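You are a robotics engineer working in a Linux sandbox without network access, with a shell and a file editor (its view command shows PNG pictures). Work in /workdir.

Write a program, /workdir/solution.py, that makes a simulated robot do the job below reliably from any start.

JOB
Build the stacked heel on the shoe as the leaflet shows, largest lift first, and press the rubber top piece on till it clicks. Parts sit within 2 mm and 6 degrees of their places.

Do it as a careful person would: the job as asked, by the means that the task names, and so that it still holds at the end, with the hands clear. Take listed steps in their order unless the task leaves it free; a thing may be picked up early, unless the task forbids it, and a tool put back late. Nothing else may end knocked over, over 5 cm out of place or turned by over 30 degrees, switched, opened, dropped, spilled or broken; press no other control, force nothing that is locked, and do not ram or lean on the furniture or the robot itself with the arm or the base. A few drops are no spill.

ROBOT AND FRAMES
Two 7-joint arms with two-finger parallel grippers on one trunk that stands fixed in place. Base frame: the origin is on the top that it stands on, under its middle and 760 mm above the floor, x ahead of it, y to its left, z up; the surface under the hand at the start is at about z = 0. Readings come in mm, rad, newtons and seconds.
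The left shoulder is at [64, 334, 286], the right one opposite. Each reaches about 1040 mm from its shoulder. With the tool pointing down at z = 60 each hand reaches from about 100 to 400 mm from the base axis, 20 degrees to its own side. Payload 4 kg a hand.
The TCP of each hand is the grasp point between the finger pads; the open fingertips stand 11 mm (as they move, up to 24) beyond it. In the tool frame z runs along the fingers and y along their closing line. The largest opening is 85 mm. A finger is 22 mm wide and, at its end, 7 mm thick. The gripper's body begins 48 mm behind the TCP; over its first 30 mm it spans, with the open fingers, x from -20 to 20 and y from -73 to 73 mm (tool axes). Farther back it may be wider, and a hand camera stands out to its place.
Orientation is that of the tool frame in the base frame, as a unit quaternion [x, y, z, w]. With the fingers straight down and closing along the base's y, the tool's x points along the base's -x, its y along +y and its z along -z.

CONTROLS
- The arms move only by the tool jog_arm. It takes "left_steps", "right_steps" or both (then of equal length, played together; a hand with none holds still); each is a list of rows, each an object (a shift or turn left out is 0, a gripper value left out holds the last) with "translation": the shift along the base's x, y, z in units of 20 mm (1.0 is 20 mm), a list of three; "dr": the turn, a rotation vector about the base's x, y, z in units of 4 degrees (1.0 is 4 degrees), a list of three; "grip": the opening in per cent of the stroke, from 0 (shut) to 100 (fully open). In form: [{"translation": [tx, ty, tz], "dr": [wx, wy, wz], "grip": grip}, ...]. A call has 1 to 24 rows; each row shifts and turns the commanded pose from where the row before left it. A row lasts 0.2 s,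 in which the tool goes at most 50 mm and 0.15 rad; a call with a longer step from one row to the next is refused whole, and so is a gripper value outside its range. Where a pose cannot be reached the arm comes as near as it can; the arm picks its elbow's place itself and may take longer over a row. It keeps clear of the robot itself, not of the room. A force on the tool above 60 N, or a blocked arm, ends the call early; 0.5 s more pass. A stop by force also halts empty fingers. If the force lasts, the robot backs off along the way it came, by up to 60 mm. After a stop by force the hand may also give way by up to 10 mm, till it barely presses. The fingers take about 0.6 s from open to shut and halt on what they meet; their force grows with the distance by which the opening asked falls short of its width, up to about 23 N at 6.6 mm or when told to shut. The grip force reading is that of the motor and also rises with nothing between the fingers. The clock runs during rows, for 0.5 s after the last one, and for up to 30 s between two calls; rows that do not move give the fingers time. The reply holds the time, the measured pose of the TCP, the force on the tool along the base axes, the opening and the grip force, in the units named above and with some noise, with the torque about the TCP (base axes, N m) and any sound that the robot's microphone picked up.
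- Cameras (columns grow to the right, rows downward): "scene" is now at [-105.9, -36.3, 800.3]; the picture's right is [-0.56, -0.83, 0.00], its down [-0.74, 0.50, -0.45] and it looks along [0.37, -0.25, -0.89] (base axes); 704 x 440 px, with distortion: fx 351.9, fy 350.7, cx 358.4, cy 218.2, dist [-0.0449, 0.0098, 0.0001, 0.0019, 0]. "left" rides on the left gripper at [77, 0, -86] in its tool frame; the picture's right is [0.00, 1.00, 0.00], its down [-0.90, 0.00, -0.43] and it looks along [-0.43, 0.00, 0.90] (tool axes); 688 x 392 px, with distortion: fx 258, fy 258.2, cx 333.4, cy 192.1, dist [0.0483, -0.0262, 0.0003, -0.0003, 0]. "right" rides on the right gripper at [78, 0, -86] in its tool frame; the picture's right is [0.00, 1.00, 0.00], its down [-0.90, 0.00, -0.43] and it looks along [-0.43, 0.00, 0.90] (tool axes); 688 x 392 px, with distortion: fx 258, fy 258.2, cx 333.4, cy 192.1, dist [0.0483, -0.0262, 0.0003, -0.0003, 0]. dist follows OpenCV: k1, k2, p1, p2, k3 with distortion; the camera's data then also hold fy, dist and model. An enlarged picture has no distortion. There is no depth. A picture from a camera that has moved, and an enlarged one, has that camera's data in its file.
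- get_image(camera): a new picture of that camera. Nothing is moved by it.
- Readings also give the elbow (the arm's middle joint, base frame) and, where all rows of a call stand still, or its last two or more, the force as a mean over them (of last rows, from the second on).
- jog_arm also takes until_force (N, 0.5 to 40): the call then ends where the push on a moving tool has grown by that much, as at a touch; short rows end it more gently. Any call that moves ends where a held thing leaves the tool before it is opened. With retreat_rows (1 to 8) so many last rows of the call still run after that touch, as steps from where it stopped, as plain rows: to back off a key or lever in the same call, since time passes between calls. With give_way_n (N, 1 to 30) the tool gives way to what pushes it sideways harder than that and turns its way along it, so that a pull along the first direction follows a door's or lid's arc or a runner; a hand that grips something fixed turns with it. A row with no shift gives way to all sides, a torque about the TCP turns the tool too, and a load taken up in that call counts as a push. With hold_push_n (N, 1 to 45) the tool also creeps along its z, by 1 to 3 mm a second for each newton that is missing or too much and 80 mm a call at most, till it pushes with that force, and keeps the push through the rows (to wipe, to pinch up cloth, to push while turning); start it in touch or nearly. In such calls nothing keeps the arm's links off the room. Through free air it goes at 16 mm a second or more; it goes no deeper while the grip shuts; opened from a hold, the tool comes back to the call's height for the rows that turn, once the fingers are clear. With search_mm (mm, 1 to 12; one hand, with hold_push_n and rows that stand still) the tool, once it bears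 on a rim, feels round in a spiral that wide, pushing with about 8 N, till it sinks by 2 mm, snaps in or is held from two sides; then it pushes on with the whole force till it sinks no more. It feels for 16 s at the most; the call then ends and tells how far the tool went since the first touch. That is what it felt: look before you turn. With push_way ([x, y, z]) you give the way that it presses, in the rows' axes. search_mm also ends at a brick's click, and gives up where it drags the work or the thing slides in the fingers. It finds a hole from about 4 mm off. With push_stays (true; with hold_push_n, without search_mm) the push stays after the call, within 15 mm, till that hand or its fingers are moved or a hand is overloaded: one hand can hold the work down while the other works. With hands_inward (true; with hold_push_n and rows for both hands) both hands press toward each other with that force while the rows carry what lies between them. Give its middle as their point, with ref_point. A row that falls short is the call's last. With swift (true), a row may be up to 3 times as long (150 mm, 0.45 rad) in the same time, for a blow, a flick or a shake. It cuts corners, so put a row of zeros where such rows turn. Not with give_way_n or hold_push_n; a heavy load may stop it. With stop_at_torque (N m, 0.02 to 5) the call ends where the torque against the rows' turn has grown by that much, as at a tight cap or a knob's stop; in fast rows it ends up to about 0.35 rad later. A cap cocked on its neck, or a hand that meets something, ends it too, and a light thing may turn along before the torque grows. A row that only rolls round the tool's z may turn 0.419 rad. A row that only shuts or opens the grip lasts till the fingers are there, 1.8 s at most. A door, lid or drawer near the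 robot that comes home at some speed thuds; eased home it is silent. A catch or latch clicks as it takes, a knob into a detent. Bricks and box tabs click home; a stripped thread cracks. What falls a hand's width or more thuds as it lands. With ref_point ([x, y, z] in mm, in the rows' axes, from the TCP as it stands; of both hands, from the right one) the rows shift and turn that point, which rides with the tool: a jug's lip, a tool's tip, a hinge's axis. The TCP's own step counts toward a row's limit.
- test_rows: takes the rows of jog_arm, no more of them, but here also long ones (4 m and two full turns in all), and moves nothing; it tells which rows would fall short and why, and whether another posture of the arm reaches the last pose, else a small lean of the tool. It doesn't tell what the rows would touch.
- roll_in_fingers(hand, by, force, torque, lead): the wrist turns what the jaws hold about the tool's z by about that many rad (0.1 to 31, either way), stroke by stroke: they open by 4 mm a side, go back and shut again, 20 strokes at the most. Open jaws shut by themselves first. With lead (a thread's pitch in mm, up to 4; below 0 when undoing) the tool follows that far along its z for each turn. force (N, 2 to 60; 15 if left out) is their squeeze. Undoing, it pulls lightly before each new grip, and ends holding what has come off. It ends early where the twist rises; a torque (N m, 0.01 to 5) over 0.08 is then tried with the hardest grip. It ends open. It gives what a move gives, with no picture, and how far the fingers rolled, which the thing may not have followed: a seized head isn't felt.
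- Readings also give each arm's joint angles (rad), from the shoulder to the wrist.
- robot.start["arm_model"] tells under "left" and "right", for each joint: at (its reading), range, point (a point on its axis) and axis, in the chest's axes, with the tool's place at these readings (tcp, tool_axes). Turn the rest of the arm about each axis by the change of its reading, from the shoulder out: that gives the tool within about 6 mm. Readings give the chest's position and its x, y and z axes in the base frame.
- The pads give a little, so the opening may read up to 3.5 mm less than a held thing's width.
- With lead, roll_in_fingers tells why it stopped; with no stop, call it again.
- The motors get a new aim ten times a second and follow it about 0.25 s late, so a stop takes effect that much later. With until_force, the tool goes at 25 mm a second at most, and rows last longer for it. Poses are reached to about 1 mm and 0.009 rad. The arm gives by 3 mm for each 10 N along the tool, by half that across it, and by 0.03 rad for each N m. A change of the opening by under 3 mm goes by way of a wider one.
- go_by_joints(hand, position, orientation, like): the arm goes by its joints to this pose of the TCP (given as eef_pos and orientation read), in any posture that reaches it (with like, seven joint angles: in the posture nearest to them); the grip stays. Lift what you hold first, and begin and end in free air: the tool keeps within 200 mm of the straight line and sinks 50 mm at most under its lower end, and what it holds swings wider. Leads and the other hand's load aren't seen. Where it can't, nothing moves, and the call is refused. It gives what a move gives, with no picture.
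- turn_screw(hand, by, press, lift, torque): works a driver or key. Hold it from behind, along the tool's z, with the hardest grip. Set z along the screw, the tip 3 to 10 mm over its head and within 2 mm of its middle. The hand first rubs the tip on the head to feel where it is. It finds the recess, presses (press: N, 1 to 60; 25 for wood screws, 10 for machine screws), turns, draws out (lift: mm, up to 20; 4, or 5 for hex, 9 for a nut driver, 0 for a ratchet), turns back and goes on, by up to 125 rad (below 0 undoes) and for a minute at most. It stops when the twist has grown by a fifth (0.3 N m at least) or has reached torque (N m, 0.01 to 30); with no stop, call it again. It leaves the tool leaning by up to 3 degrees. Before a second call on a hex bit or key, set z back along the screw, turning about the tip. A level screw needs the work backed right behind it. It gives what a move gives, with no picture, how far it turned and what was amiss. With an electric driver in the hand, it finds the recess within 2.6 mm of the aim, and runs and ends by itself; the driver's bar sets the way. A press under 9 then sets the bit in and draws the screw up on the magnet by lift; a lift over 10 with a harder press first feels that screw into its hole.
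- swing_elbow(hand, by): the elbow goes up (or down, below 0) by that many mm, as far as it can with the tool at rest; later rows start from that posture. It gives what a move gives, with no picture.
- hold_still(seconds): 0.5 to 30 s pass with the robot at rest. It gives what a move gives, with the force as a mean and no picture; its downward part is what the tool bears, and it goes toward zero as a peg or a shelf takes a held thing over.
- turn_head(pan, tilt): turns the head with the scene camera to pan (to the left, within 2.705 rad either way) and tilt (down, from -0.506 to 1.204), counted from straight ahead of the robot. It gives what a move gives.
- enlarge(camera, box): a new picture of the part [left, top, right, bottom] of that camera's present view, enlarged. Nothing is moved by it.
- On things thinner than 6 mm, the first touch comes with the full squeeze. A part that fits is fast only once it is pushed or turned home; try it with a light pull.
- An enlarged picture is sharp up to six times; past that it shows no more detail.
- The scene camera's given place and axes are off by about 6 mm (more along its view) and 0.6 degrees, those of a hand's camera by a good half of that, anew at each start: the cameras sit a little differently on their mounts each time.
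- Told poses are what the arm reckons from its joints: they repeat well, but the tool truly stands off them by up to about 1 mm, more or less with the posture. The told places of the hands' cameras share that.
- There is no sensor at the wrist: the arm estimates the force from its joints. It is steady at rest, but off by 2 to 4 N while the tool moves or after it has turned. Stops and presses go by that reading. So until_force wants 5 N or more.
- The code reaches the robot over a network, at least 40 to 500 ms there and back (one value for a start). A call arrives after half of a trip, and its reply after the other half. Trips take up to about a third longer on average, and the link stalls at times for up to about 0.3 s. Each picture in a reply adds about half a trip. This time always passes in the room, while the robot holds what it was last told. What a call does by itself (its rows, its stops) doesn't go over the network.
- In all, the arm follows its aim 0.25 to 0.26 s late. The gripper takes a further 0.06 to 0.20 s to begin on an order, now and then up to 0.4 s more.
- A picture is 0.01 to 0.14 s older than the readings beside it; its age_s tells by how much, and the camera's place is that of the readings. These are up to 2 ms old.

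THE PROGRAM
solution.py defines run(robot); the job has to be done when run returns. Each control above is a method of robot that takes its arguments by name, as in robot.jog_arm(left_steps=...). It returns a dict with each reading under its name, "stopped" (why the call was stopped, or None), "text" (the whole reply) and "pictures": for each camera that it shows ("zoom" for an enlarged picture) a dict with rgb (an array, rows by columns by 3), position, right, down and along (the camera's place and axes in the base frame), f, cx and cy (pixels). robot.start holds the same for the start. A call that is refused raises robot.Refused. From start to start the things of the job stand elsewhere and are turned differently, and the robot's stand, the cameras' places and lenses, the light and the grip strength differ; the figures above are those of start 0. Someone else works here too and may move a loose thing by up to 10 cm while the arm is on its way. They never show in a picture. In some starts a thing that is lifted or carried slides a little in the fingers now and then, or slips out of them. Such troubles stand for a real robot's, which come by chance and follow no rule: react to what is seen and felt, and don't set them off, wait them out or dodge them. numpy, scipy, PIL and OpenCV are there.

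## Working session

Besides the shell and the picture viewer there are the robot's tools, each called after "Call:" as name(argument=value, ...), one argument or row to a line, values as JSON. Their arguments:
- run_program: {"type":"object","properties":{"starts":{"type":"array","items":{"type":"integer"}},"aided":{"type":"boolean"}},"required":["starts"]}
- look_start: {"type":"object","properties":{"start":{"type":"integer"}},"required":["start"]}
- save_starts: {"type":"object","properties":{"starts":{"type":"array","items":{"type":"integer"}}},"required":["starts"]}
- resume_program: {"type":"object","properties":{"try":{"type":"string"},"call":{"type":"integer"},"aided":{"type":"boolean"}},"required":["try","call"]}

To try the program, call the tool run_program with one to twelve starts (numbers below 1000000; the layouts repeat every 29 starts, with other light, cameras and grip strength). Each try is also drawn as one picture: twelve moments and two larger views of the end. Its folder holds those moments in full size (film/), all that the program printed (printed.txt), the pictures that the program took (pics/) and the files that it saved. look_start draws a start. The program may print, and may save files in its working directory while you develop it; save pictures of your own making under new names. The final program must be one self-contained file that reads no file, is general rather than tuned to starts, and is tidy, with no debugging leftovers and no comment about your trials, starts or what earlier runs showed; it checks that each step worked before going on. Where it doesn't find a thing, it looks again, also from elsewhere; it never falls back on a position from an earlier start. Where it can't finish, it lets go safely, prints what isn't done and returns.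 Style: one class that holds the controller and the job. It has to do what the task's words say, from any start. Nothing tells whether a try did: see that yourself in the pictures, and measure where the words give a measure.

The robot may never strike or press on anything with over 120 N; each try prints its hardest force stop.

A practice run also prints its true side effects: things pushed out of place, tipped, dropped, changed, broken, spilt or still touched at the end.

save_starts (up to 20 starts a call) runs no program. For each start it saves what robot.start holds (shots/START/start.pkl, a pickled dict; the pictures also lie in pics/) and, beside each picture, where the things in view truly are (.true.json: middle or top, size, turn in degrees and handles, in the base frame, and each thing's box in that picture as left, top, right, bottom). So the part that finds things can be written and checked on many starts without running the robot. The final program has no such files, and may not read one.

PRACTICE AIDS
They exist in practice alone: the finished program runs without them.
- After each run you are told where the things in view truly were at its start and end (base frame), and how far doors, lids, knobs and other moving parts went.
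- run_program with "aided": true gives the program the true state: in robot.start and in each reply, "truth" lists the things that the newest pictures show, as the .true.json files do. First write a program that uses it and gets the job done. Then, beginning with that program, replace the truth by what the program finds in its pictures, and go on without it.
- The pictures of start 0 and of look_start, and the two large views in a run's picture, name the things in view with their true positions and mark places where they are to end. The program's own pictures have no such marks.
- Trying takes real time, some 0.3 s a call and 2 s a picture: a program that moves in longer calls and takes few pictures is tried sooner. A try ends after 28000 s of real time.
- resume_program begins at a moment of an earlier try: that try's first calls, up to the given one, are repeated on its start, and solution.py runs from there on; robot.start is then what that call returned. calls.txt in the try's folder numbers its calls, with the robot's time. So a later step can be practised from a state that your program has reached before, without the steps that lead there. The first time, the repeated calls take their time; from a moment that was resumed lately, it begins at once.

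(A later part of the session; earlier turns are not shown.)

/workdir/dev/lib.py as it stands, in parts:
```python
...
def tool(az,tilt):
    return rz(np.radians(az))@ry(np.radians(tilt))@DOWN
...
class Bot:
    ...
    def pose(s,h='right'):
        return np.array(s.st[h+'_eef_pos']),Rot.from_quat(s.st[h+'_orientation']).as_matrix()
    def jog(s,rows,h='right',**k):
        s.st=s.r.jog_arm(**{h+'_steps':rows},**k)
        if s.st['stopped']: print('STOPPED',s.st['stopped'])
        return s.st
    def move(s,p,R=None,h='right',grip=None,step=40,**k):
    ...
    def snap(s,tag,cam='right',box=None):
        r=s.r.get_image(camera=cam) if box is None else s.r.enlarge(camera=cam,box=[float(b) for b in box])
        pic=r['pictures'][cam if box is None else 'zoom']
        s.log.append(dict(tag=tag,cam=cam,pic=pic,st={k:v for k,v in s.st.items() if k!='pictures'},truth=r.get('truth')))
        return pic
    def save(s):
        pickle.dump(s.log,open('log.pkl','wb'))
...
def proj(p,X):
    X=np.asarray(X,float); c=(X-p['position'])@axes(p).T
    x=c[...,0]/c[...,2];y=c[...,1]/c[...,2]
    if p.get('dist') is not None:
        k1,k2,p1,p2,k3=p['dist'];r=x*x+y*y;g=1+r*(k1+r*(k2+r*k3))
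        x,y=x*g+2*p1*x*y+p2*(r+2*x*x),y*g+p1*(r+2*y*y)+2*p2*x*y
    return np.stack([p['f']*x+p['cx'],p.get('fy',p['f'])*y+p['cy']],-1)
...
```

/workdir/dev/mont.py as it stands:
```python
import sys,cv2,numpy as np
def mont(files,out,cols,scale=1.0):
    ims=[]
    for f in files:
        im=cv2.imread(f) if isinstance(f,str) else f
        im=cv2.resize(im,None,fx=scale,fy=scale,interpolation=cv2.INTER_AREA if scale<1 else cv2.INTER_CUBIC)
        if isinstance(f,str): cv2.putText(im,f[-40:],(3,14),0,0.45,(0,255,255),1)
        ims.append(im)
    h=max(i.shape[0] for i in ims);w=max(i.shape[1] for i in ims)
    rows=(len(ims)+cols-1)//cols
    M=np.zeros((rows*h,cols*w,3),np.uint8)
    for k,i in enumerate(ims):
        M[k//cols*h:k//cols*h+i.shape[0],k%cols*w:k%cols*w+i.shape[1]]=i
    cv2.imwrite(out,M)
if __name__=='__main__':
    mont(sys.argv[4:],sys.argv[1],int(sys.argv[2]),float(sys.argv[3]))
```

View /workdir/dev/m1.png

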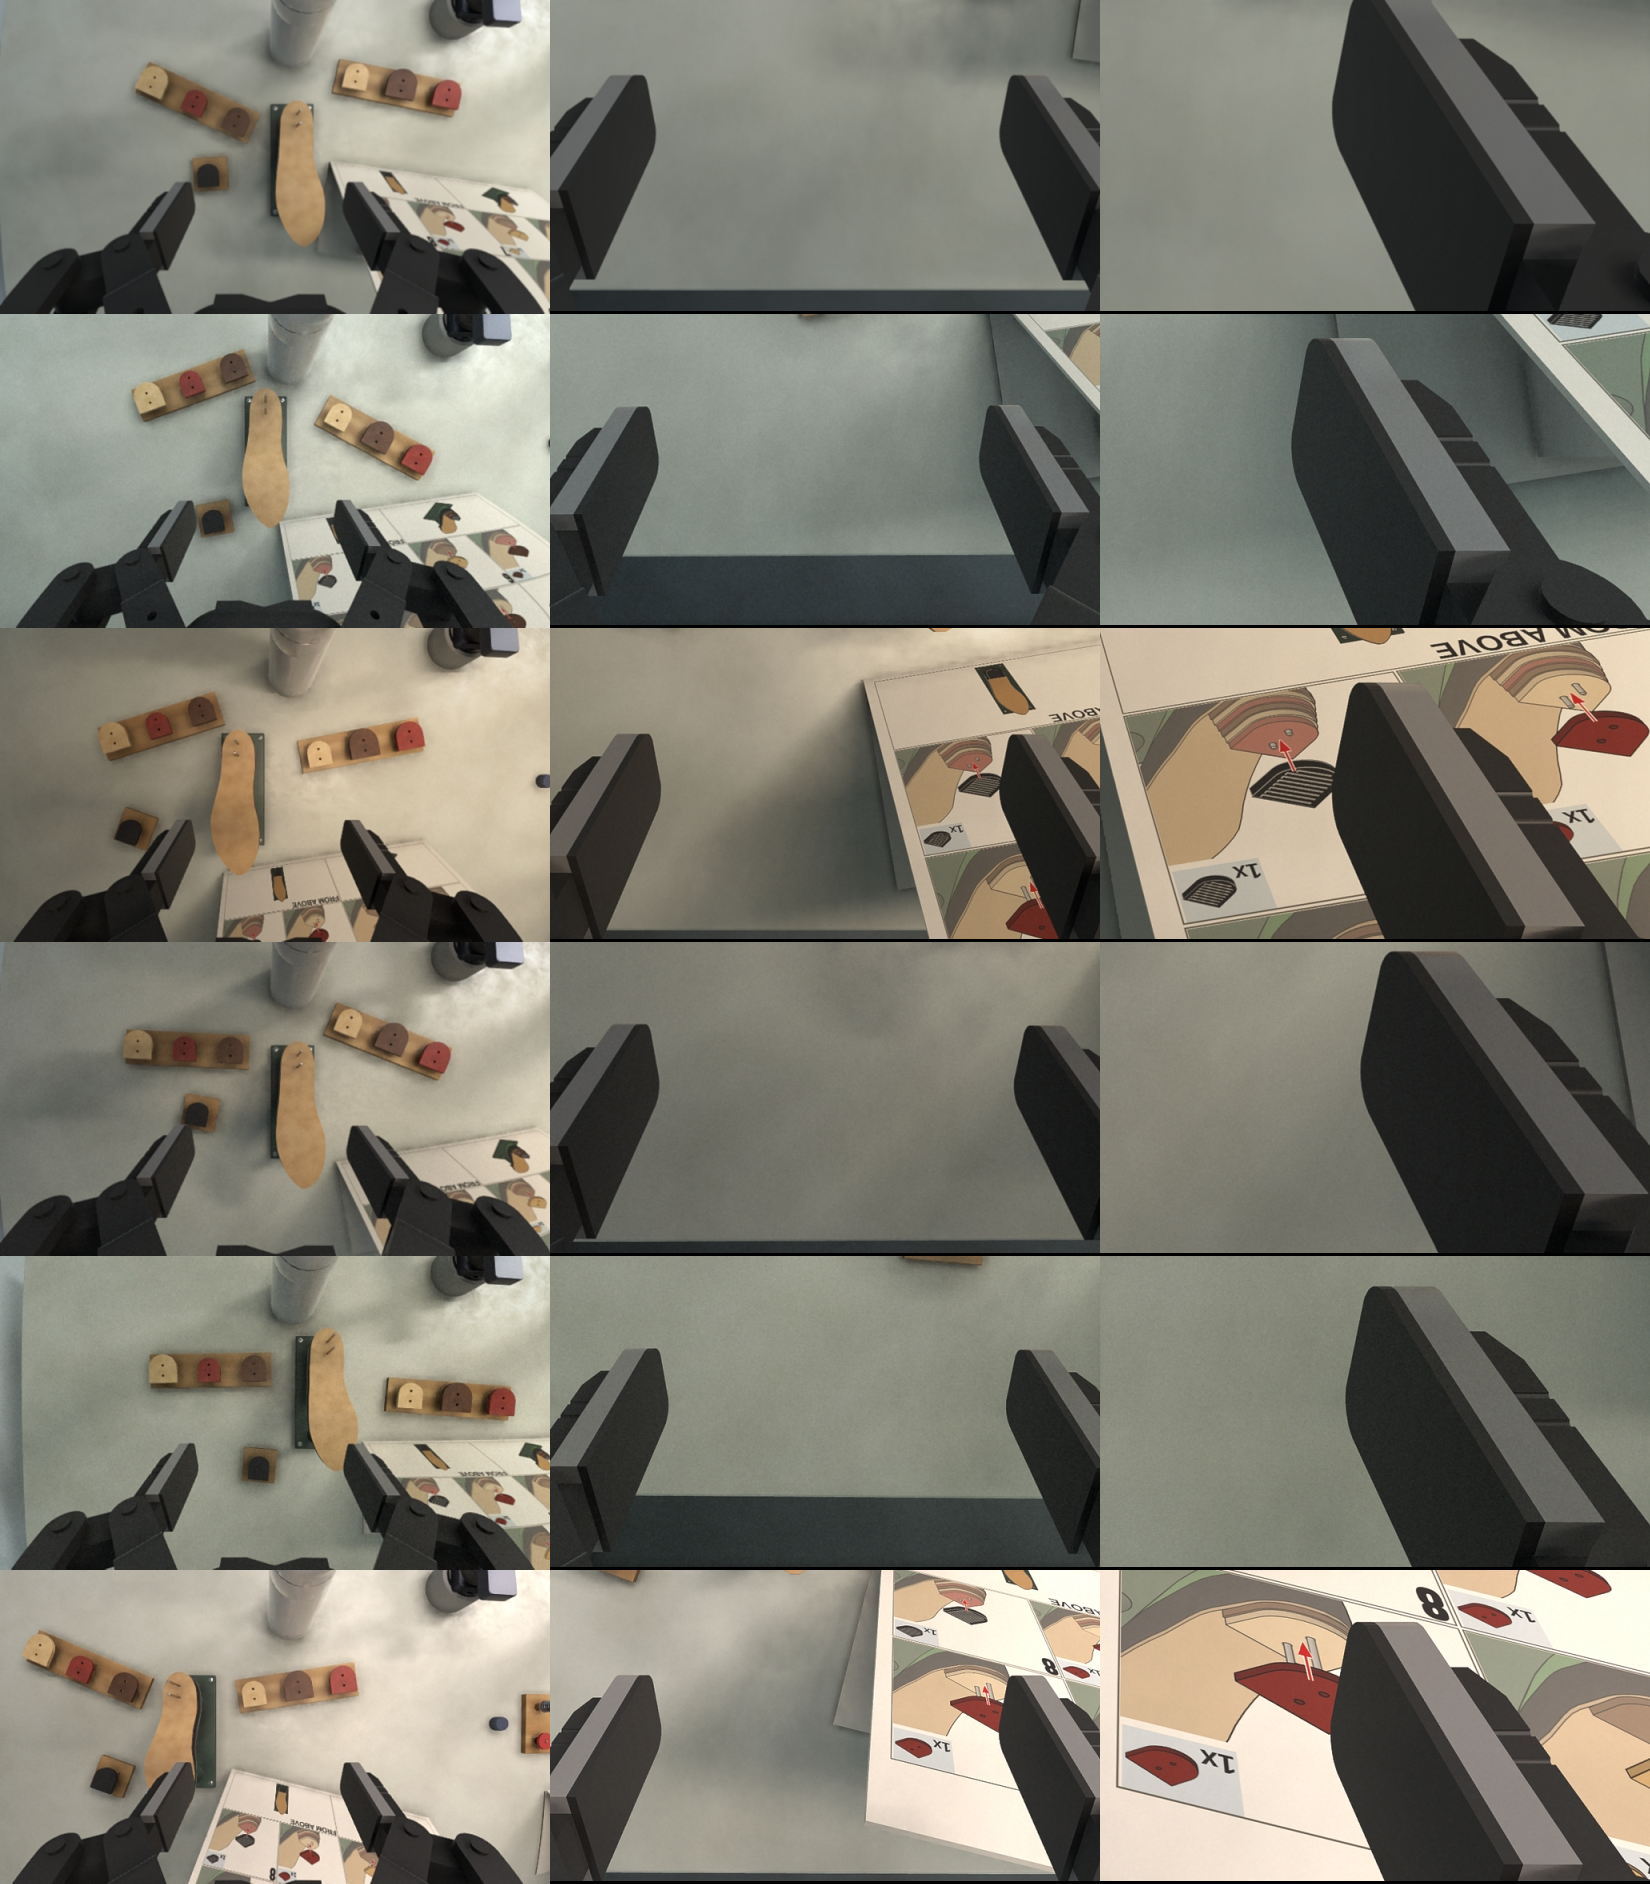

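```bash
cd /workdir; cat > dev/e3.py <<'E'
def run(robot):
    b=Bot(robot)
    b.move([420,280,400],h='left')
    b.move([330,-560,330],tool(0,25))
    def rep(t): print(t,b.st['time_s'],b.st['right_eef_pos'],b.st['right_orientation'],b.st['right_contact_force'],b.st['right_width'])
    def hold(n):
        for i in range(n):
            b.st=robot.hold_still(seconds=.5); rep('  hold')
    b.move([250,-340,200],tool(0,25)); hold(5)
    for d in ([0,0,0],[.3,0,0],[.3,0,0],[0,-.3,0],[0,1,0],[0,0,-1]):
        b.jog([{'translation':[v/20 for v in d]}]); rep(str(d)); hold(1)
    b.jog([{'dr':[0,0,.1]}]); rep('dr'); hold(1)
    b.jog([{'translation':[.5,0,0]}]*5); rep('50'); hold(2)
    b.jog([{'translation':[-.5,0,0]}]*5+[{}]*3); rep('-50'); hold(1)
    for g in (80,70,50,0): b.jog([{'grip':g}]); rep('g%d'%g)
    print(robot.test_rows(right_steps=[{'translation':[0,0,-5]},{'translation':[-4,0,0]},{'translation':[-2,0,0]},{'translation':[8,0,0]},{'dr':[0,0,-20]}])['text'])
    r=robot.test_rows(right_steps=[{'translation':[0,10,0]},{'dr':[0,0,-25]}]);print({k:v for k,v in r.items() if k!='truth'})
E
cat dev/lib.py dev/e3.py > solution.py
```

```text
(no output)
```

Call:
run_program(
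  starts=[0],
  aided=true,
)

```text
start 0: the program ran to its end; ended at 44 s after 33 calls; force stops 0; side effects: none; picture: runs/006_start0/film.png
truly, at the start (base frame, mm): large brown heel lift middle [146.0, -118.0, 23.0], turned -102.0 degrees; large beige heel lift middle [140.0, -604.0, 23.0], turned -115.0 degrees; large red heel lift middle [166.0, -30.0, 23.0], turned -102.0 degrees; small brown heel lift middle [217.0, -442.0, 23.0], turned -115.0 degrees; small beige heel lift middle [131.0, -206.0, 23.0], turned -102.0 degrees; small red heel lift middle [181.0, -524.0, 23.0], turned -115.0 degrees; rubber top piece middle [326.0, -499.0, 24.0], turned -87.0 degrees; leaflet middle [423.0, -57.0, 133.0], turned -98.0 degrees; lift board middle [179.0, -523.0, 10.0], turned -115.0 degrees; lift board middle [149.0, -118.0, 10.0], turned -102.0 degrees
truly, at the end (base frame, mm): large brown heel lift middle [146.0, -118.0, 23.0], turned -102.0 degrees; large beige heel lift middle [140.0, -604.0, 23.0], turned -115.0 degrees; large red heel lift middle [166.0, -30.0, 23.0], turned -102.0 degrees; small brown heel lift middle [217.0, -442.0, 23.0], turned -115.0 degrees; small beige heel lift middle [131.0, -206.0, 23.0], turned -102.0 degrees; small red heel lift middle [181.0, -524.0, 23.0], turned -115.0 degrees; rubber top piece middle [326.0, -499.0, 24.0], turned -87.0 degrees; top piece block middle [325.0, -499.0, 10.0], turned -87.0 degrees; lift board middle [179.0, -523.0, 10.0], turned -115.0 degrees; lift board middle [149.0, -118.0, 10.0], turned -102.0 degrees; leaflet middle [423.0, -57.0, 133.0], turned -98.0 degrees; felt pad middle [315.0, 385.0, 24.0], turned -90.0 degrees; thumb nut middle [280.0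, 300.0, 8.0], turned -90.0 degrees; tension spring middle [245.0, 385.0, 33.0], turned -90.0 degrees; tension disc middle [315.0, 455.0, 24.0], turned -90.0 degrees; peg board middle [280.0, 420.0, 14.0], turned -90.0 degrees
[-0.6, -0.3, 0.9] 85.2
  hold 17.1 [249.9, -340.1, 199.9] [0.0, 0.976, 0.002, -0.216] [-0.6, -0.1, 0.8] 85.2
[0.3, 0, 0] 18.0 [249.9, -340.1, 199.9] [0.0, 0.976, 0.002, -0.216] [-0.5, 0.1, 0.2] 85.2
  hold 19.3 [249.9, -340.1, 199.9] [0.0, 0.976, 0.002, -0.216] [-0.8, -0.2, -0.1] 85.2
[0.3, 0, 0] 20.2 [249.9, -340.1, 199.9] [0.0, 0.976, 0.002, -0.216] [-0.9, -0.2, 0.1] 85.2
  hold 21.5 [249.9, -340.1, 199.9] [0.0, 0.976, 0.002, -0.216] [-1.2, -0.2, -0.1] 85.2
[0, -0.3, 0] 22.5 [250.8, -340.9, 199.7] [0.001, 0.976, 0.003, -0.216] [-1.1, 0.4, 0.2] 85.2
  hold 23.7 [250.8, -340.8, 199.7] [0.0, 0.976, 0.002, -0.216] [-0.7, 0.6, 0.6] 85.2
[0, 1, 0] 24.8 [250.6, -339.3, 199.7] [0.0, 0.976, 0.002, -0.216] [-1.4, 0.7, 0.4] 85.2
  hold 26.1 [250.7, -339.4, 199.8] [0.0, 0.976, 0.002, -0.216] [-1.3, 1.0, 0.3] 85.2
[0, 0, -1] 27.0 [250.5, -339.2, 198.5] [0.0, 0.976, 0.002, -0.216] [-1.4, 1.2, 0.0] 85.2
  hold 28.2 [250.6, -339.3, 198.5] [0.0, 0.976, 0.002, -0.216] [-1.4, 1.1, -0.1] 85.2
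dr 29.2 [250.6, -339.2, 198.5] [-0.005, 0.976, 0.001, -0.216] [-0.7, 0.1, 0.0] 85.2
  hold 30.5 [250.6, -339.2, 198.5] [-0.005, 0.976, 0.001, -0.216] [-0.8, 0.0, -0.1] 85.2
50 32.3 [300.6, -339.0, 198.5] [-0.005, 0.976, 0.001, -0.216] [-3.0, -1.0, 0.9] 85.2
  hold 33.6 [300.3, -339.1, 198.5] [-0.005, 0.977, 0.001, -0.215] [-1.9, -0.7, 1.4] 85.2
  hold 34.9 [300.3, -339.1, 198.5] [-0.005, 0.976, 0.001, -0.216] [-1.8, -1.3, 2.0] 85.2
-50 37.2 [250.8, -339.1, 198.5] [-0.005, 0.977, 0.001, -0.215] [-0.3, -0.6, 0.3] 85.2
  hold 38.5 [250.7, -339.1, 198.5] [-0.005, 0.976, 0.001, -0.216] [-0.8, -0.7, 0.2] 85.2
g80 39.9 [250.7, -339.1, 198.5] [-0.004, 0.976, 0.002, -0.216] [-0.7, -0.4, 0.4] 68.0
g70 41.1 [250.7, -339.1, 198.4] [-0.004, 0.976, 0.002, -0.216] [-0.6, -0.8, 0.2] 60.1
g50 42.2 [250.7, -339.1, 198.4] [-0.004, 0.976, 0.002, -0.216] [-0.9, -0.3, 0.2] 42.0
g0 43.6 [250.7, -339.1, 198.3] [-0.004, 0.976, 0.002, -0.216] [-0.9, -0.8, -0.1] 0.0
right hand would fall short: row 3 (row 3: joint 4 at its end (1 is at the shoulder); short by 25.0 mm and 0.0 rad; another posture of the arm reaches the last pose)
{'stopped': None, 'text': 'right hand would fall short: row 2 (row 2: joint 6, 7 at its end (1 is at the shoulder); short by 2.0 mm and 0.628 rad; another posture of the arm reaches the last pose)', 'right hand would fall short': 'row 2 (row 2: joint 6, 7 at its end (1 is at the shoulder); short by 2.0 mm and 0.628 rad; another posture of the arm reaches the last pose)', 'pictures': {}}
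```

```bash
cd /workdir; head -10 runs/006_start0/printed.txt
```

```text
move [420 280 400] err [ 0.9 -0.8 -0.5] [0. 0. 0.] q [0.096, 0.122, -0.047, 1.431, 0.005, 1.588, 3.0] F [1.2, -1.3, 0.5] w 85.2
move [ 330 -560  330] err [-0.1  0.4  0. ] [-0.34  0.07  0.07] q [-0.332, 0.377, 0.279, 1.417, 0.15, 1.719, -2.536] F [-1.5, -1.1, 0.2] w 85.2
move [ 250 -340  200] err [-0.1 -0.1 -0.1] [ 0.14 -0.04  0.09] q [0.103, 0.218, 0.166, 2.112, -0.009, 1.248, -3.068] F [-1.0, 0.0, 0.4] w 85.2
  hold 9.8 [249.9, -340.1, 199.9] [0.0, 0.976, 0.002, -0.216] [-0.4, 0.5, 1.4] 85.2
  hold 11.0 [249.9, -340.1, 199.9] [0.0, 0.976, 0.002, -0.216] [-0.4, 0.4, 0.9] 85.2
  hold 12.3 [249.9, -340.1, 199.9] [0.0, 0.976, 0.002, -0.216] [-0.5, 0.1, 0.7] 85.2
  hold 13.5 [249.9, -340.1, 199.9] [0.0, 0.976, 0.002, -0.216] [-0.4, -0.2, 0.9] 85.2
  hold 14.8 [249.9, -340.1, 199.9] [0.0, 0.976, 0.002, -0.216] [-0.2, -0.2, 0.6] 85.2
[0, 0, 0] 15.8 [249.9, -340.1, 199.9] [0.0, 0.976, 0.002, -0.216] [-0.6, -0.3, 0.9] 85.2
  hold 17.1 [249.9, -340.1, 199.9] [0.0, 0.976, 0.002, -0.216] [-0.6, -0.1, 0.8] 85.2
```

```bash
cd /workdir; cat > dev/vis.py <<'E'
import cv2
import numpy as np
from scipy.ndimage import gaussian_filter1d, maximum_filter
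from scipy.optimize import least_squares
from scipy.spatial.transform import Rotation

def turn(v): return Rotation.from_rotvec(v).as_matrix()
def rz(a): return turn([0,0,a])

def mkview(p):
    return dict(rgb=p['rgb'],at=np.array(p['position'],float),axes=np.array([p['right'],p['down'],p['along']],float),
                f=np.array([p['f'],p.get('fy',p['f'])]),c=np.array([p['cx'],p['cy']]),dist=np.array(p.get('dist',np.zeros(5)),float))

def project(view, points):
    c = (np.asarray(points, float) - view["at"]) @ view["axes"].T
    x, y = c[..., 0] / c[..., 2], c[..., 1] / c[..., 2]
    k1, k2, p1, p2, k3 = view["dist"]
    r = np.minimum(x * x + y * y, 3.0)
    g = 1 + r * (k1 + r * (k2 + r * k3))
    return np.stack([x * g + 2 * p1 * x * y + p2 * (r + 2 * x * x),
                     y * g + p1 * (r + 2 * y * y) + 2 * p2 * x * y], -1) * view["f"] + view["c"]

def sample(image, uv):
    uv=uv.astype(np.float32)
    return cv2.remap(image, uv[..., 0], uv[..., 1], cv2.INTER_LINEAR, borderMode=cv2.BORDER_REPLICATE)

def fit_edges(view, model, x, reaches, weigh, prior=None):
    """model(x) -> points, outward normals"""
    image = cv2.GaussianBlur(view["rgb"].astype(np.float32), (0, 0), 0.8)
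    x = np.array(x, float)
    for reach in reaches:
        P, N, T = model(x)
        uv = project(view, P)
        t = project(view, P + 0.1 * T) - uv
        n = np.c_[t[:, 1], -t[:, 0]]
        n *= (np.sign(((project(view, P + 0.1 * N) - uv) * n).sum(1)) / np.linalg.norm(n, axis=1))[:, None]
        scale = view["f"][0] / ((P - view["at"]) @ view["axes"][2])
        s = np.arange(-reach - 0.6, reach + 0.61, 0.05)
        line = uv[:, None] + (n * scale[:, None])[:, None] * s[:, None]
        prof = sample(image, line)
        g = gaussian_filter1d(prof, 2, axis=1, order=1)[:, 12:-12]
        strength = weigh(prof[:, :-24], prof[:, 24:]) * np.linalg.norm(g, axis=2) * np.exp(-0.5*(s[12:-12]/reach)**2)
        k = strength.argmax(1)
        edge = line[np.arange(len(k)), k + 12]
        ok = (k > 0) & (k < strength.shape[1] - 1) & (edge > 1).all(1) & (edge < np.array(image.shape[1::-1]) - 2).all(1)
        def miss(x):
            r = ((project(view, model(x)[0]) - edge) * n).sum(1) / scale * ok
            return r if prior is None else np.r_[r, prior(x)]
        res = least_squares(miss, x, loss="cauchy", f_scale=reach / 5, x_scale='jac',max_nfev=20)
        x = res.x
    r = res.fun[:len(ok)]
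    return x, np.where(ok, r, np.nan)
E
cat > dev/t5.py <<'E'
import sys,pickle;sys.path.insert(0,'dev')
from vis import *
from mont import mont
np.set_printoptions(precision=2,suppress=True,linewidth=200)
def finger(w,th=7.5,rc=4.,hx=11,tip=11):
    P=[];N=[];T=[];G=[]
    for s in (1,-1):
        y=s*w/2
        for z in np.arange(-14,tip-rc,1.): P.append([-hx,y,z]);N.append([-1,0,0]);T.append([0,0,1]);G.append(0)
        for a in np.linspace(0,np.pi/2,8): P.append([-hx+rc-rc*np.cos(a),y,tip-rc+rc*np.sin(a)]);N.append([-np.cos(a),0,np.sin(a)]);T.append([np.sin(a),0,np.cos(a)]);G.append(1)
        for x in np.linspace(-hx+rc,hx-rc,14): P.append([x,y,tip]);N.append([0,0,1]);T.append([1,0,0]);G.append(2)
        for d in np.linspace(1,6,16): P.append([hx-rc+rc*.82,y+s*d,tip-rc+rc*.57]);N.append([.82,0,.57]);T.append([0,1,0]);G.append(3)
        for z in np.linspace(0,tip-rc,8): P.append([hx,y+s*th,z]);N.append([0,s,0]);T.append([0,0,1]);G.append(4)
    return np.array(P),np.array(N,float),np.array(T,float),np.array(G)
ims=[]
for s in [0,2,5,7,15,25]:
    L=pickle.load(open(f'runs/005_start{s}/log.pkl','rb'))
    for i in (1,4):
        e=L[i];v=mkview(e['pic']);d=e['st']
        a=np.arcsin(.43);v['at']=np.array([77,0,-86.3]);v['axes']=np.array([[0,1,0],[-np.cos(a),0,-np.sin(a)],[-np.sin(a),0,np.cos(a)]])
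        P,N,T,G=finger(d['right_width'])
        def model(x):
            R=turn(v['axes'][2]*x[3]);return P@R.T+x[:3],N,T
        dark=lambda a,b:np.clip((b.mean(2)-a.mean(2))/b.mean(2),0,1)
        x,r=fit_edges(v,model,[0,0,0,0],(9,6,3,1.5,.7),dark)
        print(s,d['right_width'],x[:3],np.degrees(x[3]).round(2),np.mean(abs(r)<.2).round(2),np.array([np.nanmedian(r[G==k]) for k in range(5)]))
        if i==1 and s in(0,7):
            im=cv2.resize(v['rgb'][...,::-1],None,fx=2,fy=2)
            for u in project(v,model(x)[0]): cv2.circle(im,tuple(np.round(u*2+.5).astype(int)),1,(0,255,0),-1)
            ims.append(im[100:600])
mont(ims,'dev/m1.png',1)
E
python3 dev/t5.py
```

```text
0 85.2 [ 5.36  1.17 -1.56] 0.02 0.86 [ 0.12  0.12 -0.13  0.05  0.58]
0 85.2 [ 5.39  1.14 -1.53] 0.0 0.87 [ 0.08  0.1  -0.12  0.05  0.63]
2 85.1 [-1.92 -1.24  5.15] -0.36 0.75 [ 0.05  0.06 -0.1   0.19  0.68]
2 85.1 [-2.09 -1.23  5.18] -0.18 0.84 [ 0.09  0.13 -0.13  0.02  0.59]
5 85.0 [-0.49  0.66 -2.41] 0.08 0.87 [ 0.07  0.07 -0.19  0.04  0.69]
5 85.0 [-0.53  0.65 -2.3 ] 0.08 0.88 [ 0.08  0.1  -0.14  0.06  0.68]
7 85.2 [ 6.46  2.13 -4.63] 0.19 0.88 [ 0.12  0.12 -0.12  0.05  0.57]
7 85.2 [ 6.51  2.17 -4.6 ] 0.26 0.78 [ 0.07  0.1  -0.13  0.06  0.61]
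15 85.1 [ 1.65  2.27 -1.37] 0.15 0.8 [ 0.1   0.08 -0.12  0.06  0.63]
15 85.1 [ 1.64  2.32 -1.36] 0.19 0.85 [ 0.08  0.1  -0.12  0.05  0.61]
25 85.0 [-0.71  0.4  -2.59] 0.06 0.87 [ 0.07  0.06 -0.15  0.05  0.7 ]
25 85.0 [-0.8   0.45 -2.53] 0.03 0.81 [ 0.07  0.07 -0.14  0.04  0.58]
```

View /workdir/dev/m1.png

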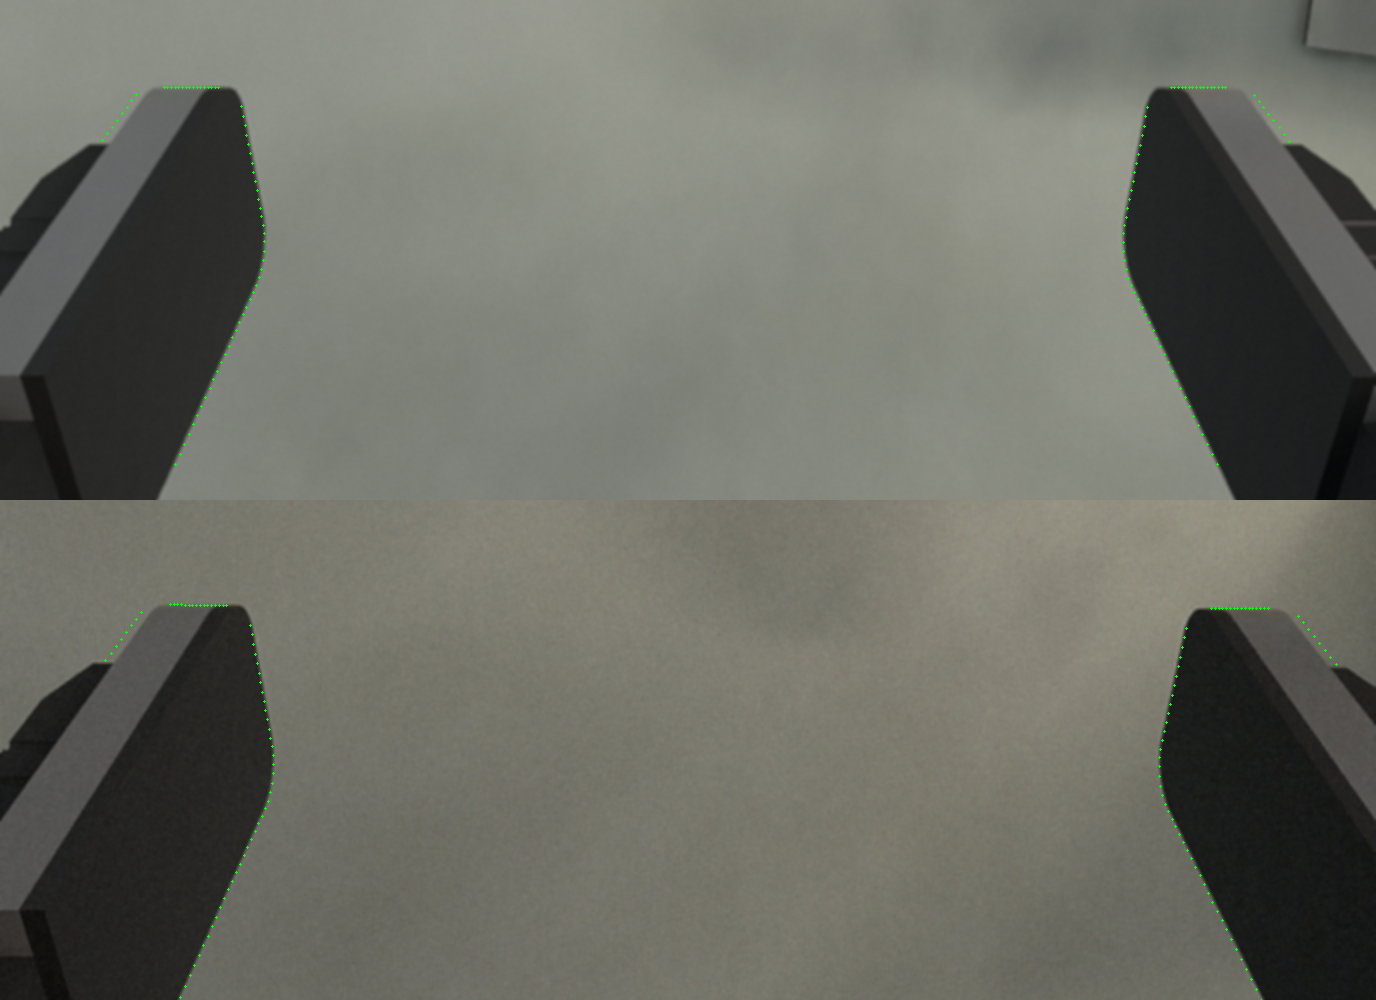

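```bash
cd /workdir; cat >> dev/vis.py <<'E'

def plan_view(view, centre, half, step):
    xs = np.arange(-half[0], half[0] + step / 2, step) + centre[0]
    ys = np.arange(-half[1], half[1] + step / 2, step) + centre[1]
    grid = np.stack(np.meshgrid(xs, ys, [centre[2]]), -1)[:, :, 0]
    uv = project(view, grid)
    seen = (uv > 1).all(2) & (uv < np.array(view["rgb"].shape[1::-1]) - 2).all(2)
    return sample(view["rgb"].astype(np.float32), uv), grid, seen

def edge_field(image, blur, floor):
    image = cv2.GaussianBlur(image, (0, 0), blur)
    z = ((cv2.Scharr(image, -1, 1, 0) + 1j * cv2.Scharr(image, -1, 0, 1)) ** 2).sum(2) / 32 ** 2
    return z / (np.abs(z) + floor ** 2)

def ring_score(field, radius):
    n = int(radius) + 3
    z = np.arange(-n, n + 1)[None] + 1j * np.arange(-n, n + 1)[:, None]
    weight = np.exp(-0.5 * ((np.abs(z) - radius) / 0.7) ** 2)
    kernel = (weight * np.exp(2j * np.angle(z)) / weight.sum()).astype(np.complex64)
    return (cv2.filter2D(field.real.copy(), -1, kernel.real.copy()) + cv2.filter2D(field.imag.copy(), -1, kernel.imag.copy()))

def peaks(score, floor, size, most):
    rows, cols = np.nonzero((score == maximum_filter(score, size)) & (score > floor))
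    order = np.argsort(-score[rows, cols])[:most]
    return list(zip(rows[order], cols[order]))

def d_outline(width, length, step):
    r = width / 2
    middle = 24 - length + r
    arc = np.exp(1j * np.linspace(0.5 * np.pi, 1.5 * np.pi, int(np.pi * r / step)))
    side = np.arange(middle + step, 22.5, step)
    breast = np.arange(1.5 - r, r - 1.5, step)
    points = np.r_[middle + r * arc, side + 1j * r, side - 1j * r, 24 + 1j * breast]
    normals = np.r_[arc, 0 * side + 1j, 0 * side - 1j, 0 * breast + 1]
    return points, normals, middle

def find_shapes(view, centre, half, widths=np.arange(38, 62, 2.0)):
    image, grid, seen = plan_view(view, centre, half, 1.0)
    field = edge_field(image, 0.8, 0.025 * np.median(view["rgb"])) * seen
    rings = np.array([ring_score(field, w / 2) for w in widths])
    spin = np.exp(1j * np.radians(np.arange(0, 360, 4)))[:, None]
    shift = (np.arange(-2, 3)[None] + 1j * np.arange(-2, 3)[:, None]).ravel()
    found = []
    def at(a, z): return a[np.clip(np.rint(z.imag).astype(int), 0, a.shape[0] - 1), np.clip(np.rint(z.real).astype(int), 0, a.shape[1] - 1)]
    for row, col in peaks(rings.max(0), 0.3, 9, 60):
        k = rings[:, row, col].argmax()
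        best = None
        for w in widths[max(k - 1, 0):k + 2]:
            points, normals, middle = d_outline(w, 13.65 + w / 1.3, 2.5)
            z = (points - middle) * spin + (col + 1j * row + shift)[:, None, None]
            score = (at(field, z) * np.conj(normals * spin) ** 2).real.mean(2)
            i, j = np.unravel_index(score.argmax(), score.shape)
            if best is None or score[i, j] > best["score"]:
                origin = col + 1j * row + shift[i] - middle * spin[j, 0]
                inner = at(image, np.outer([0.55, 0.7, 0.8], points).ravel() * spin[j, 0] + origin)
                colour = np.median(inner, 0)
                best = dict(score=score[i, j], width=w, at=grid[0, 0] + [origin.real, origin.imag, 0], yaw=np.angle(spin[j, 0]), colour=colour, spread=np.mean(np.abs(inner - colour)) / colour.mean())
        if best["score"] > 0.5: found.append(best)
    found.sort(key=lambda f: -f["score"])
    return [f for i, f in enumerate(found) if all(np.linalg.norm(f["at"] - g["at"]) > 25 for g in found[:i])]
E
cat > dev/t6.py <<'E'
import sys,pickle,time;sys.path.insert(0,'dev')
from vis import *
np.set_printoptions(precision=2,suppress=True,linewidth=200)
for s in [0,2,5,7,15,25]:
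    L=pickle.load(open(f'runs/005_start{s}/log.pkl','rb'))
    e=L[3];v=mkview(e['pic']);t=time.time()
    F=find_shapes(v,[300,-380,26],(300,560))
    white=np.median(v['rgb'][:230].reshape(-1,3),0)
    print(s,round(time.time()-t,1),white)
    for f in F:
        t=min(e['truth'],key=lambda t:np.linalg.norm(t['centre']-f['at']))
        d=(f['at']-t['centre'])[:2]
        print('   %.2f w%d'%(f['score'],f['width']),f['colour']/white,'%.2f'%f['spread'],(t['name'][:11],t['size'][0],d.round(),round(np.degrees(f['yaw'])-t['yaw']-90)) if np.linalg.norm(d)<20 else f['at'].round())
# sole outline
L=pickle.load(open('runs/004_start0/log.pkl','rb'))
from mont import mont
ims=[]
for i in (6,0):
    v=mkview(L[i]['pic']);R=Rotation.from_quat(L[i]['st']['right_orientation']).as_matrix();v['at']=v['at']-R@[5.37,1.15,-1.55]
    X,Y=np.meshgrid(np.arange(-50,250,.25),np.arange(60,-60,-.25))
    Z=np.interp(X,[35,110,150,230],[74,114,116,106])
    im=sample(v['rgb'],project(v,np.stack([X+226,Y-329.5,Z],-1)))[...,::-1].copy()
    for k in range(0,1200,40):
        for j in range(0,480,40): cv2.drawMarker(im,(k,j),(255,255,0) if (k-200)%200 or j!=240 else (0,0,255),0,5)
    ims.append(im)
mont(ims,'dev/m1.png',1)
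E
python3 dev/t6.py
```

```text
0 1.5 [149. 150. 141.]
   0.94 w48 [1.43 1.21 0.97] 0.02 ('small beige', 47.0, array([-6.,  4.]), 4)
   0.90 w56 [1.11 0.95 0.73] 0.02 ('large beige', 54.0, array([-3., -0.]), -3)
   0.85 w58 [0.75 0.57 0.52] 0.02 ('large brown', 57.0, array([-3.,  5.]), 0)
   0.80 w52 [0.27 0.26 0.27] 0.14 ('rubber top ', 41.0, array([ 1., -1.]), 1)
   0.77 w58 [1.05 0.55 0.53] 0.05 ('large red h', 52.0, array([0., 5.]), 4)
   0.76 w46 [0.7  0.35 0.33] 0.03 ('small red h', 44.0, array([-6.,  2.]), 1)
   0.66 w58 [0.55 0.43 0.37] 0.05 ('small brown', 49.0, array([ 2., -3.]), 1)
   0.61 w50 [1.22 1.07 0.93] 0.13 [425.  89.  26.]
   0.58 w60 [1.06 0.65 0.56] 0.21 [151. -55.  26.]
   0.51 w50 [0.31 0.29 0.29] 0.04 [ 385. -548.   26.]
2 1.3 [166. 173. 163.]
   0.96 w46 [1.36 1.14 0.91] 0.02 ('small beige', 47.0, array([ 1., -6.]), 1)
   0.91 w54 [1.14 0.97 0.76] 0.02 ('large beige', 54.0, array([5., 1.]), 0)
   0.88 w54 [0.67 0.51 0.45] 0.03 ('large brown', 57.0, array([ 2., -9.]), 1)
   0.87 w44 [0.22 0.22 0.23] 0.04 ('rubber top ', 41.0, array([-3.,  0.]), -2)
   0.84 w44 [0.76 0.37 0.36] 0.04 ('small red h', 44.0, array([ 1., -1.]), 0)
   0.82 w48 [0.53 0.41 0.37] 0.04 ('small brown', 49.0, array([ 2., -3.]), 0)
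   0.77 w60 [0.92 0.43 0.4 ] 0.13 ('large red h', 52.0, array([  7., -17.]), -11)
   0.65 w38 [0.83 0.62 0.58] 0.15 [ 478. -267.   26.]
   0.62 w60 [1.02 0.79 0.73] 0.16 [434.  81.  26.]
   0.57 w46 [1.   0.78 0.56] 0.34 [391. -18.  26.]
   0.55 w50 [1.02 0.9  0.77] 0.10 [ 519. -309.   26.]
   0.55 w42 [0.86 0.71 0.64] 0.15 [443. -29.  26.]
   0.54 w60 [0.95 0.96 1.11] 0.13 [ 8. 73. 26.]
   0.53 w60 [1.19 1.14 1.13] 0.11 [ 554. -240.   26.]
   0.53 w50 [1.18 1.14 1.13] 0.04 [ 544. -264.   26.]
   0.52 w42 [0.74 0.76 0.71] 0.32 [446. -84.  26.]
   0.51 w38 [1.33 1.26 1.24] 0.01 [534. 119.  26.]
   0.51 w40 [1.33 1.26 1.24] 0.01 [404. -58.  26.]
   0.51 w58 [0.97 0.67 0.51] 0.19 [ 244. -108.   26.]
5 1.6 [149. 134. 112.]
   0.94 w56 [0.78 0.6  0.55] 0.02 ('large brown', 57.0, array([6., 3.]), 1)
   0.93 w48 [1.49 1.35 1.14] 0.02 ('small beige', 47.0, array([2., 2.]), 1)
   0.92 w52 [1.09 0.55 0.55] 0.02 ('large red h', 52.0, array([3., 4.]), 1)
   0.90 w52 [0.52 0.41 0.36] 0.04 ('small brown', 49.0, array([4., 2.]), -2)
   0.87 w54 [0.97 0.87 0.7 ] 0.03 ('large beige', 54.0, array([3., 2.]), -2)
   0.83 w48 [0.69 0.35 0.34] 0.04 ('small red h', 44.0, array([1., 2.]), 2)
   0.74 w50 [0.19 0.19 0.21] 0.11 ('rubber top ', 41.0, array([1., 0.]), -92)
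   0.68 w38 [0.84 0.74 0.7 ] 0.19 [ 550. -282.   26.]
   0.65 w42 [0.76 0.59 0.57] 0.09 [ 573. -410.   26.]
   0.56 w42 [1.15 1.06 0.94] 0.01 [ 567. -186.   26.]
   0.55 w60 [1.08 0.83 0.64] 0.21 [ 194. -136.   26.]
   0.54 w40 [1.31 1.32 1.36] 0.01 [ 452. -239.   26.]
   0.53 w42 [1.16 1.18 1.22] 0.01 [ 559. -366.   26.]
   0.52 w52 [1.18 1.01 0.82] 0.05 [ 208. -438.   26.]
   0.51 w38 [1.32 1.34 1.38] 0.02 [ 501. -219.   26.]
   0.51 w58 [0.99 0.81 0.62] 0.20 [ 200. -162.   26.]
   0.51 w38 [0.67 0.69 0.68] 0.21 [ 573. -448.   26.]
   0.50 w60 [1.04 1.15 1.44] 0.08 [-2. 98. 26.]
7 1.2 [128. 125. 113.]
   0.95 w48 [1.5  1.26 1.  ] 0.03 ('small beige', 47.0, array([-5.,  3.]), 2)
   0.91 w58 [0.81 0.62 0.58] 0.03 ('large brown', 57.0, array([-0.,  3.]), 2)
   0.90 w56 [0.98 0.84 0.67] 0.05 ('large beige', 54.0, array([-3., -2.]), -2)
   0.82 w56 [1.11 0.57 0.55] 0.05 ('large red h', 52.0, array([2., 3.]), 6)
   0.79 w46 [0.28 0.27 0.28] 0.05 ('rubber top ', 41.0, array([-3., -0.]), -2)
   0.73 w52 [0.58 0.44 0.38] 0.06 ('small brown', 49.0, array([-2.,  0.]), 2)
   0.70 w46 [0.68 0.34 0.32] 0.05 ('small red h', 44.0, array([-6., -0.]), -2)
   0.66 w38 [0.46 0.52 0.46] 0.13 [384.  86.  26.]
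   0.63 w58 [1.28 1.13 1.01] 0.15 [477. 125.  26.]
   0.57 w38 [1.31 1.03 0.74] 0.17 [420. 125.  26.]
   0.56 w60 [1.13 0.74 0.61] 0.22 [190. -80.  26.]
   0.56 w38 [1.24 1.09 0.93] 0.16 [ 541. -152.   26.]
   0.54 w46 [1.68 1.61 1.6 ] 0.01 [429.  80.  26.]
   0.52 w38 [0.92 0.92 0.87] 0.18 [466.  74.  26.]
   0.51 w48 [1.26 1.03 0.8 ] 0.05 [ 198. -320.   26.]
   0.51 w54 [0.23 0.24 0.25] 0.06 [ 393. -195.   26.]
   0.51 w50 [0.37 0.36 0.36] 0.04 [ 392. -549.   26.]
   0.50 w50 [0.25 0.25 0.26] 0.73 [ 365. -195.   26.]
15 1.3 [151. 152. 136.]
   0.97 w48 [1.36 1.14 0.9 ] 0.02 ('small beige', 47.0, array([-1.,  6.]), 0)
   0.94 w54 [1.03 0.89 0.69] 0.03 ('large beige', 54.0, array([0., 4.]), -1)
   0.92 w56 [0.6  0.43 0.36] 0.04 ('large brown', 57.0, array([3., 6.]), 0)
   0.90 w52 [0.91 0.41 0.39] 0.04 ('large red h', 52.0, array([2., 7.]), 0)
   0.81 w54 [0.25 0.25 0.25] 0.16 ('rubber top ', 41.0, array([ 0., -3.]), 1)
   0.75 w46 [0.74 0.36 0.34] 0.04 ('small red h', 44.0, array([-3.,  4.]), -1)
   0.71 w50 [0.55 0.42 0.37] 0.04 ('small brown', 49.0, array([-1.,  4.]), -1)
   0.59 w44 [1.13 0.99 0.84] 0.12 [434. -81.  26.]
   0.56 w60 [1.15 0.93 0.73] 0.06 [ 154. -261.   26.]
   0.56 w38 [0.29 0.33 0.31] 0.19 [ 342. -312.   26.]
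   0.54 w38 [0.32 0.35 0.34] 0.29 [ 151. -314.   26.]
   0.53 w54 [0.22 0.22 0.23] 0.11 [ 514. -714.   26.]
   0.52 w38 [1.49 1.44 1.45] 0.01 [393. 140.  26.]
   0.52 w54 [0.23 0.23 0.24] 0.20 [518. -19.  26.]
   0.51 w48 [0.34 0.33 0.34] 0.04 [ 396. -540.   26.]
   0.51 w44 [1.17 1.04 0.89] 0.32 [468.  91.  26.]
   0.50 w50 [0.24 0.25 0.26] 0.07 [ 398. -204.   26.]
   0.50 w38 [0.95 0.88 0.88] 0.45 [467. -39.  26.]
25 1.5 [190. 180. 166.]
   0.93 w48 [1.11 0.96 0.76] 0.02 ('small beige', 47.0, array([4., 1.]), -1)
   0.85 w54 [0.93 0.5  0.48] 0.02 ('large red h', 52.0, array([6., 1.]), 3)
   0.82 w58 [0.64 0.51 0.46] 0.03 ('large brown', 57.0, array([7., 1.]), -1)
   0.82 w56 [1.01 0.88 0.68] 0.02 ('large beige', 54.0, array([6., 3.]), -1)
   0.82 w48 [0.2  0.2  0.21] 0.05 ('rubber top ', 41.0, array([3., 1.]), -3)
   0.73 w54 [0.65 0.31 0.28] 0.11 ('small red h', 44.0, array([10.,  3.]), -1)
   0.72 w58 [0.44 0.33 0.28] 0.09 ('small brown', 49.0, array([11.,  1.]), 3)
   0.71 w38 [0.89 0.79 0.72] 0.19 [ 515. -290.   26.]
   0.69 w38 [1.03 1.06 1.11] 0.12 [ 553. -478.   26.]
   0.64 w38 [0.44 0.47 0.6 ] 0.41 [286.  80.  26.]
   0.55 w56 [1.28 1.25 1.25] 0.18 [ 568. -292.   26.]
   0.54 w40 [0.8  0.62 0.58] 0.15 [ 484. -417.   26.]
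   0.54 w60 [0.96 0.79 0.61] 0.07 [ 218. -551.   26.]
   0.53 w38 [1.01 0.91 0.78] 0.01 [ 517. -472.   26.]
   0.51 w42 [1.07 0.96 0.83] 0.01 [ 549. -336.   26.]
   0.51 w60 [1.04 1.06 1.22] 0.09 [ 1. 95. 26.]
   0.51 w42 [1.21 1.19 1.19] 0.01 [ 496. -374.   26.]
   0.50 w40 [0.77 0.39 0.39] 0.24 ('felt pad', 34.0, array([  6., -13.]), 84)
   0.50 w42 [0.36 0.41 0.39] 0.15 [ 208. -498.   26.]
```

View /workdir/dev/m1.png

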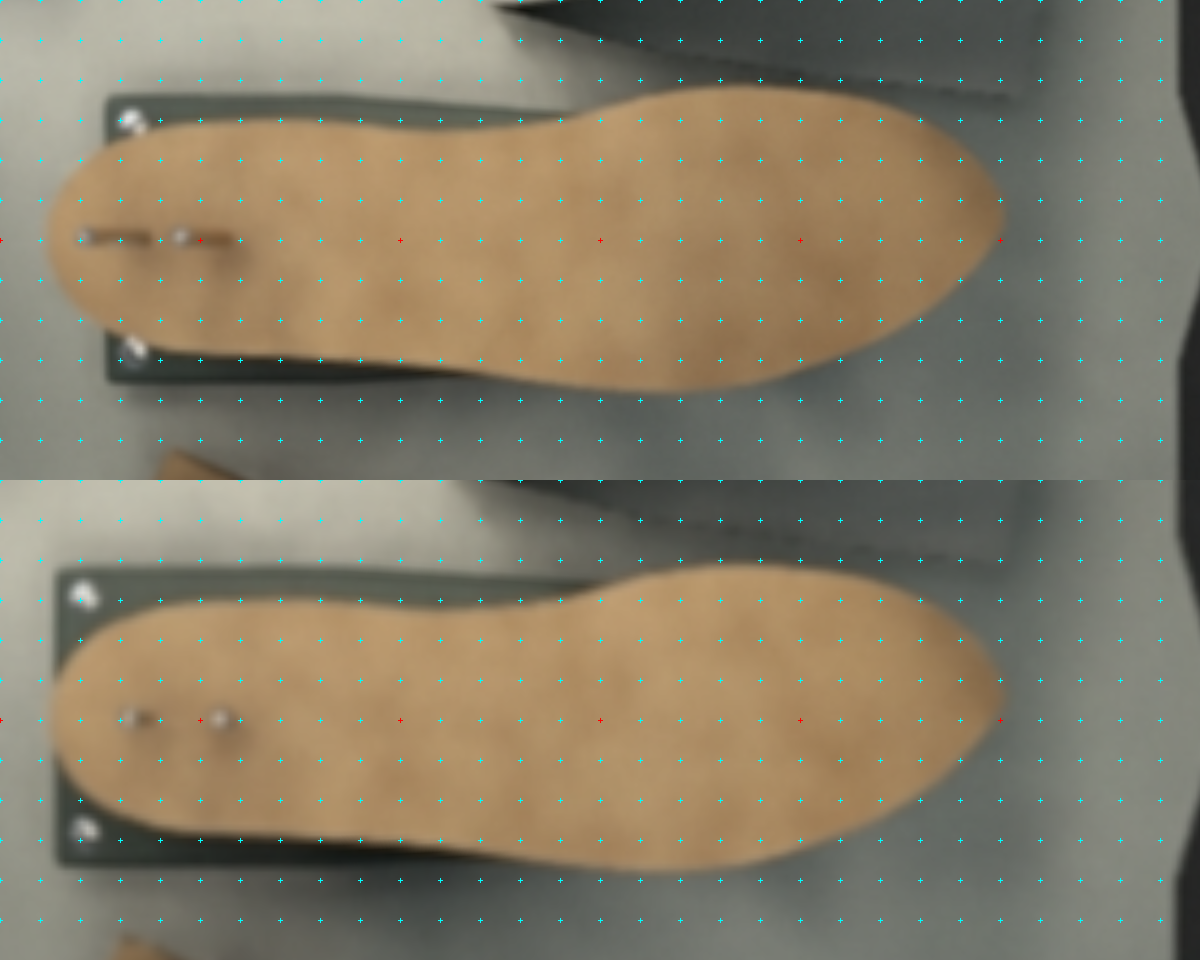

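```bash
cd /workdir; cat > dev/e4.py <<'E'
def zoom(b,tag,x,half):
    t,R=b.pose();a=np.arcsin(.43)
    p=dict(b.r.start['pictures']['right']);p['position']=t+R@[71.6,-1.1,-84.7];p['right'],p['down'],p['along']=np.array([[0,1,0],[-np.cos(a),0,-np.sin(a)],[-np.sin(a),0,np.cos(a)]])@R.T
    uv=proj(p,np.array(x,float)); d=(np.array(x)-p['position'])@p['along']; h=max(33,half*p['f']/d)
    box=[max(0,uv[0]-h*1.755),max(0,uv[1]-h),min(688,uv[0]+h*1.755),min(392,uv[1]+h)]
    return b.snap(tag,box=box)
def run(robot):
    b=Bot(robot)
    b.move([420,280,400],h='left')
    b.move([330,-560,330],tool(0,25))
    pins=np.array([225.3,-329,116])
    b.move([258,-329,160],tool(0,25)); zoom(b,'pins',pins,16)
    for d in ([.3,0,0],[.3,0,0],[.3,0,0],[.3,0,0],[0,-.3,0],[0,-.3,0],[0,-.3,0],[0,1,0],[0,0,-1],[40,0,0],[-40,0,0],[0,30,0],[0,-30,0]):
        b.jog([{'translation':[v/20 for v in d]}]); zoom(b,'pins%s'%d,pins,16)
    b.move([290,-329,160],tool(0,45)); zoom(b,'pins45',pins,16)
    b.move([258,-329,170],tool(0,25))
    P=np.array([146,-118,26.]);Rp=rz(np.radians(-12));R=tool(-12,25)
    g=P+Rp@[12,0,-8]-R@[-11,0,20]
    b.move([g[0]+30,g[1],170],R)
    b.move(g+[0,0,40],R); zoom(b,'pre',P,40)
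    b.move(g,R,step=15); b.move(g,R)
    b.jog([{'grip':0}]); print(b.st['text'][-700:])
    b.move(g+[0,0,30],R,step=15)
    zoom(b,'held',P+[0,0,30],36)
    b.move(g+[30,0,120],R)
    R=tool(0,25);g=pins+[12,0,-8+6+12]-R@[-11,0,20]
    b.move(g+[55,0,0],R); zoom(b,'pinsheld',pins,16); b.snap('full')
    b.move(g-[0,0,7],R); zoom(b,'held2',pins+[-4,0,12],36)
    b.save()
E
cat dev/lib.py dev/e4.py > solution.py
```

```text
(no output)
```

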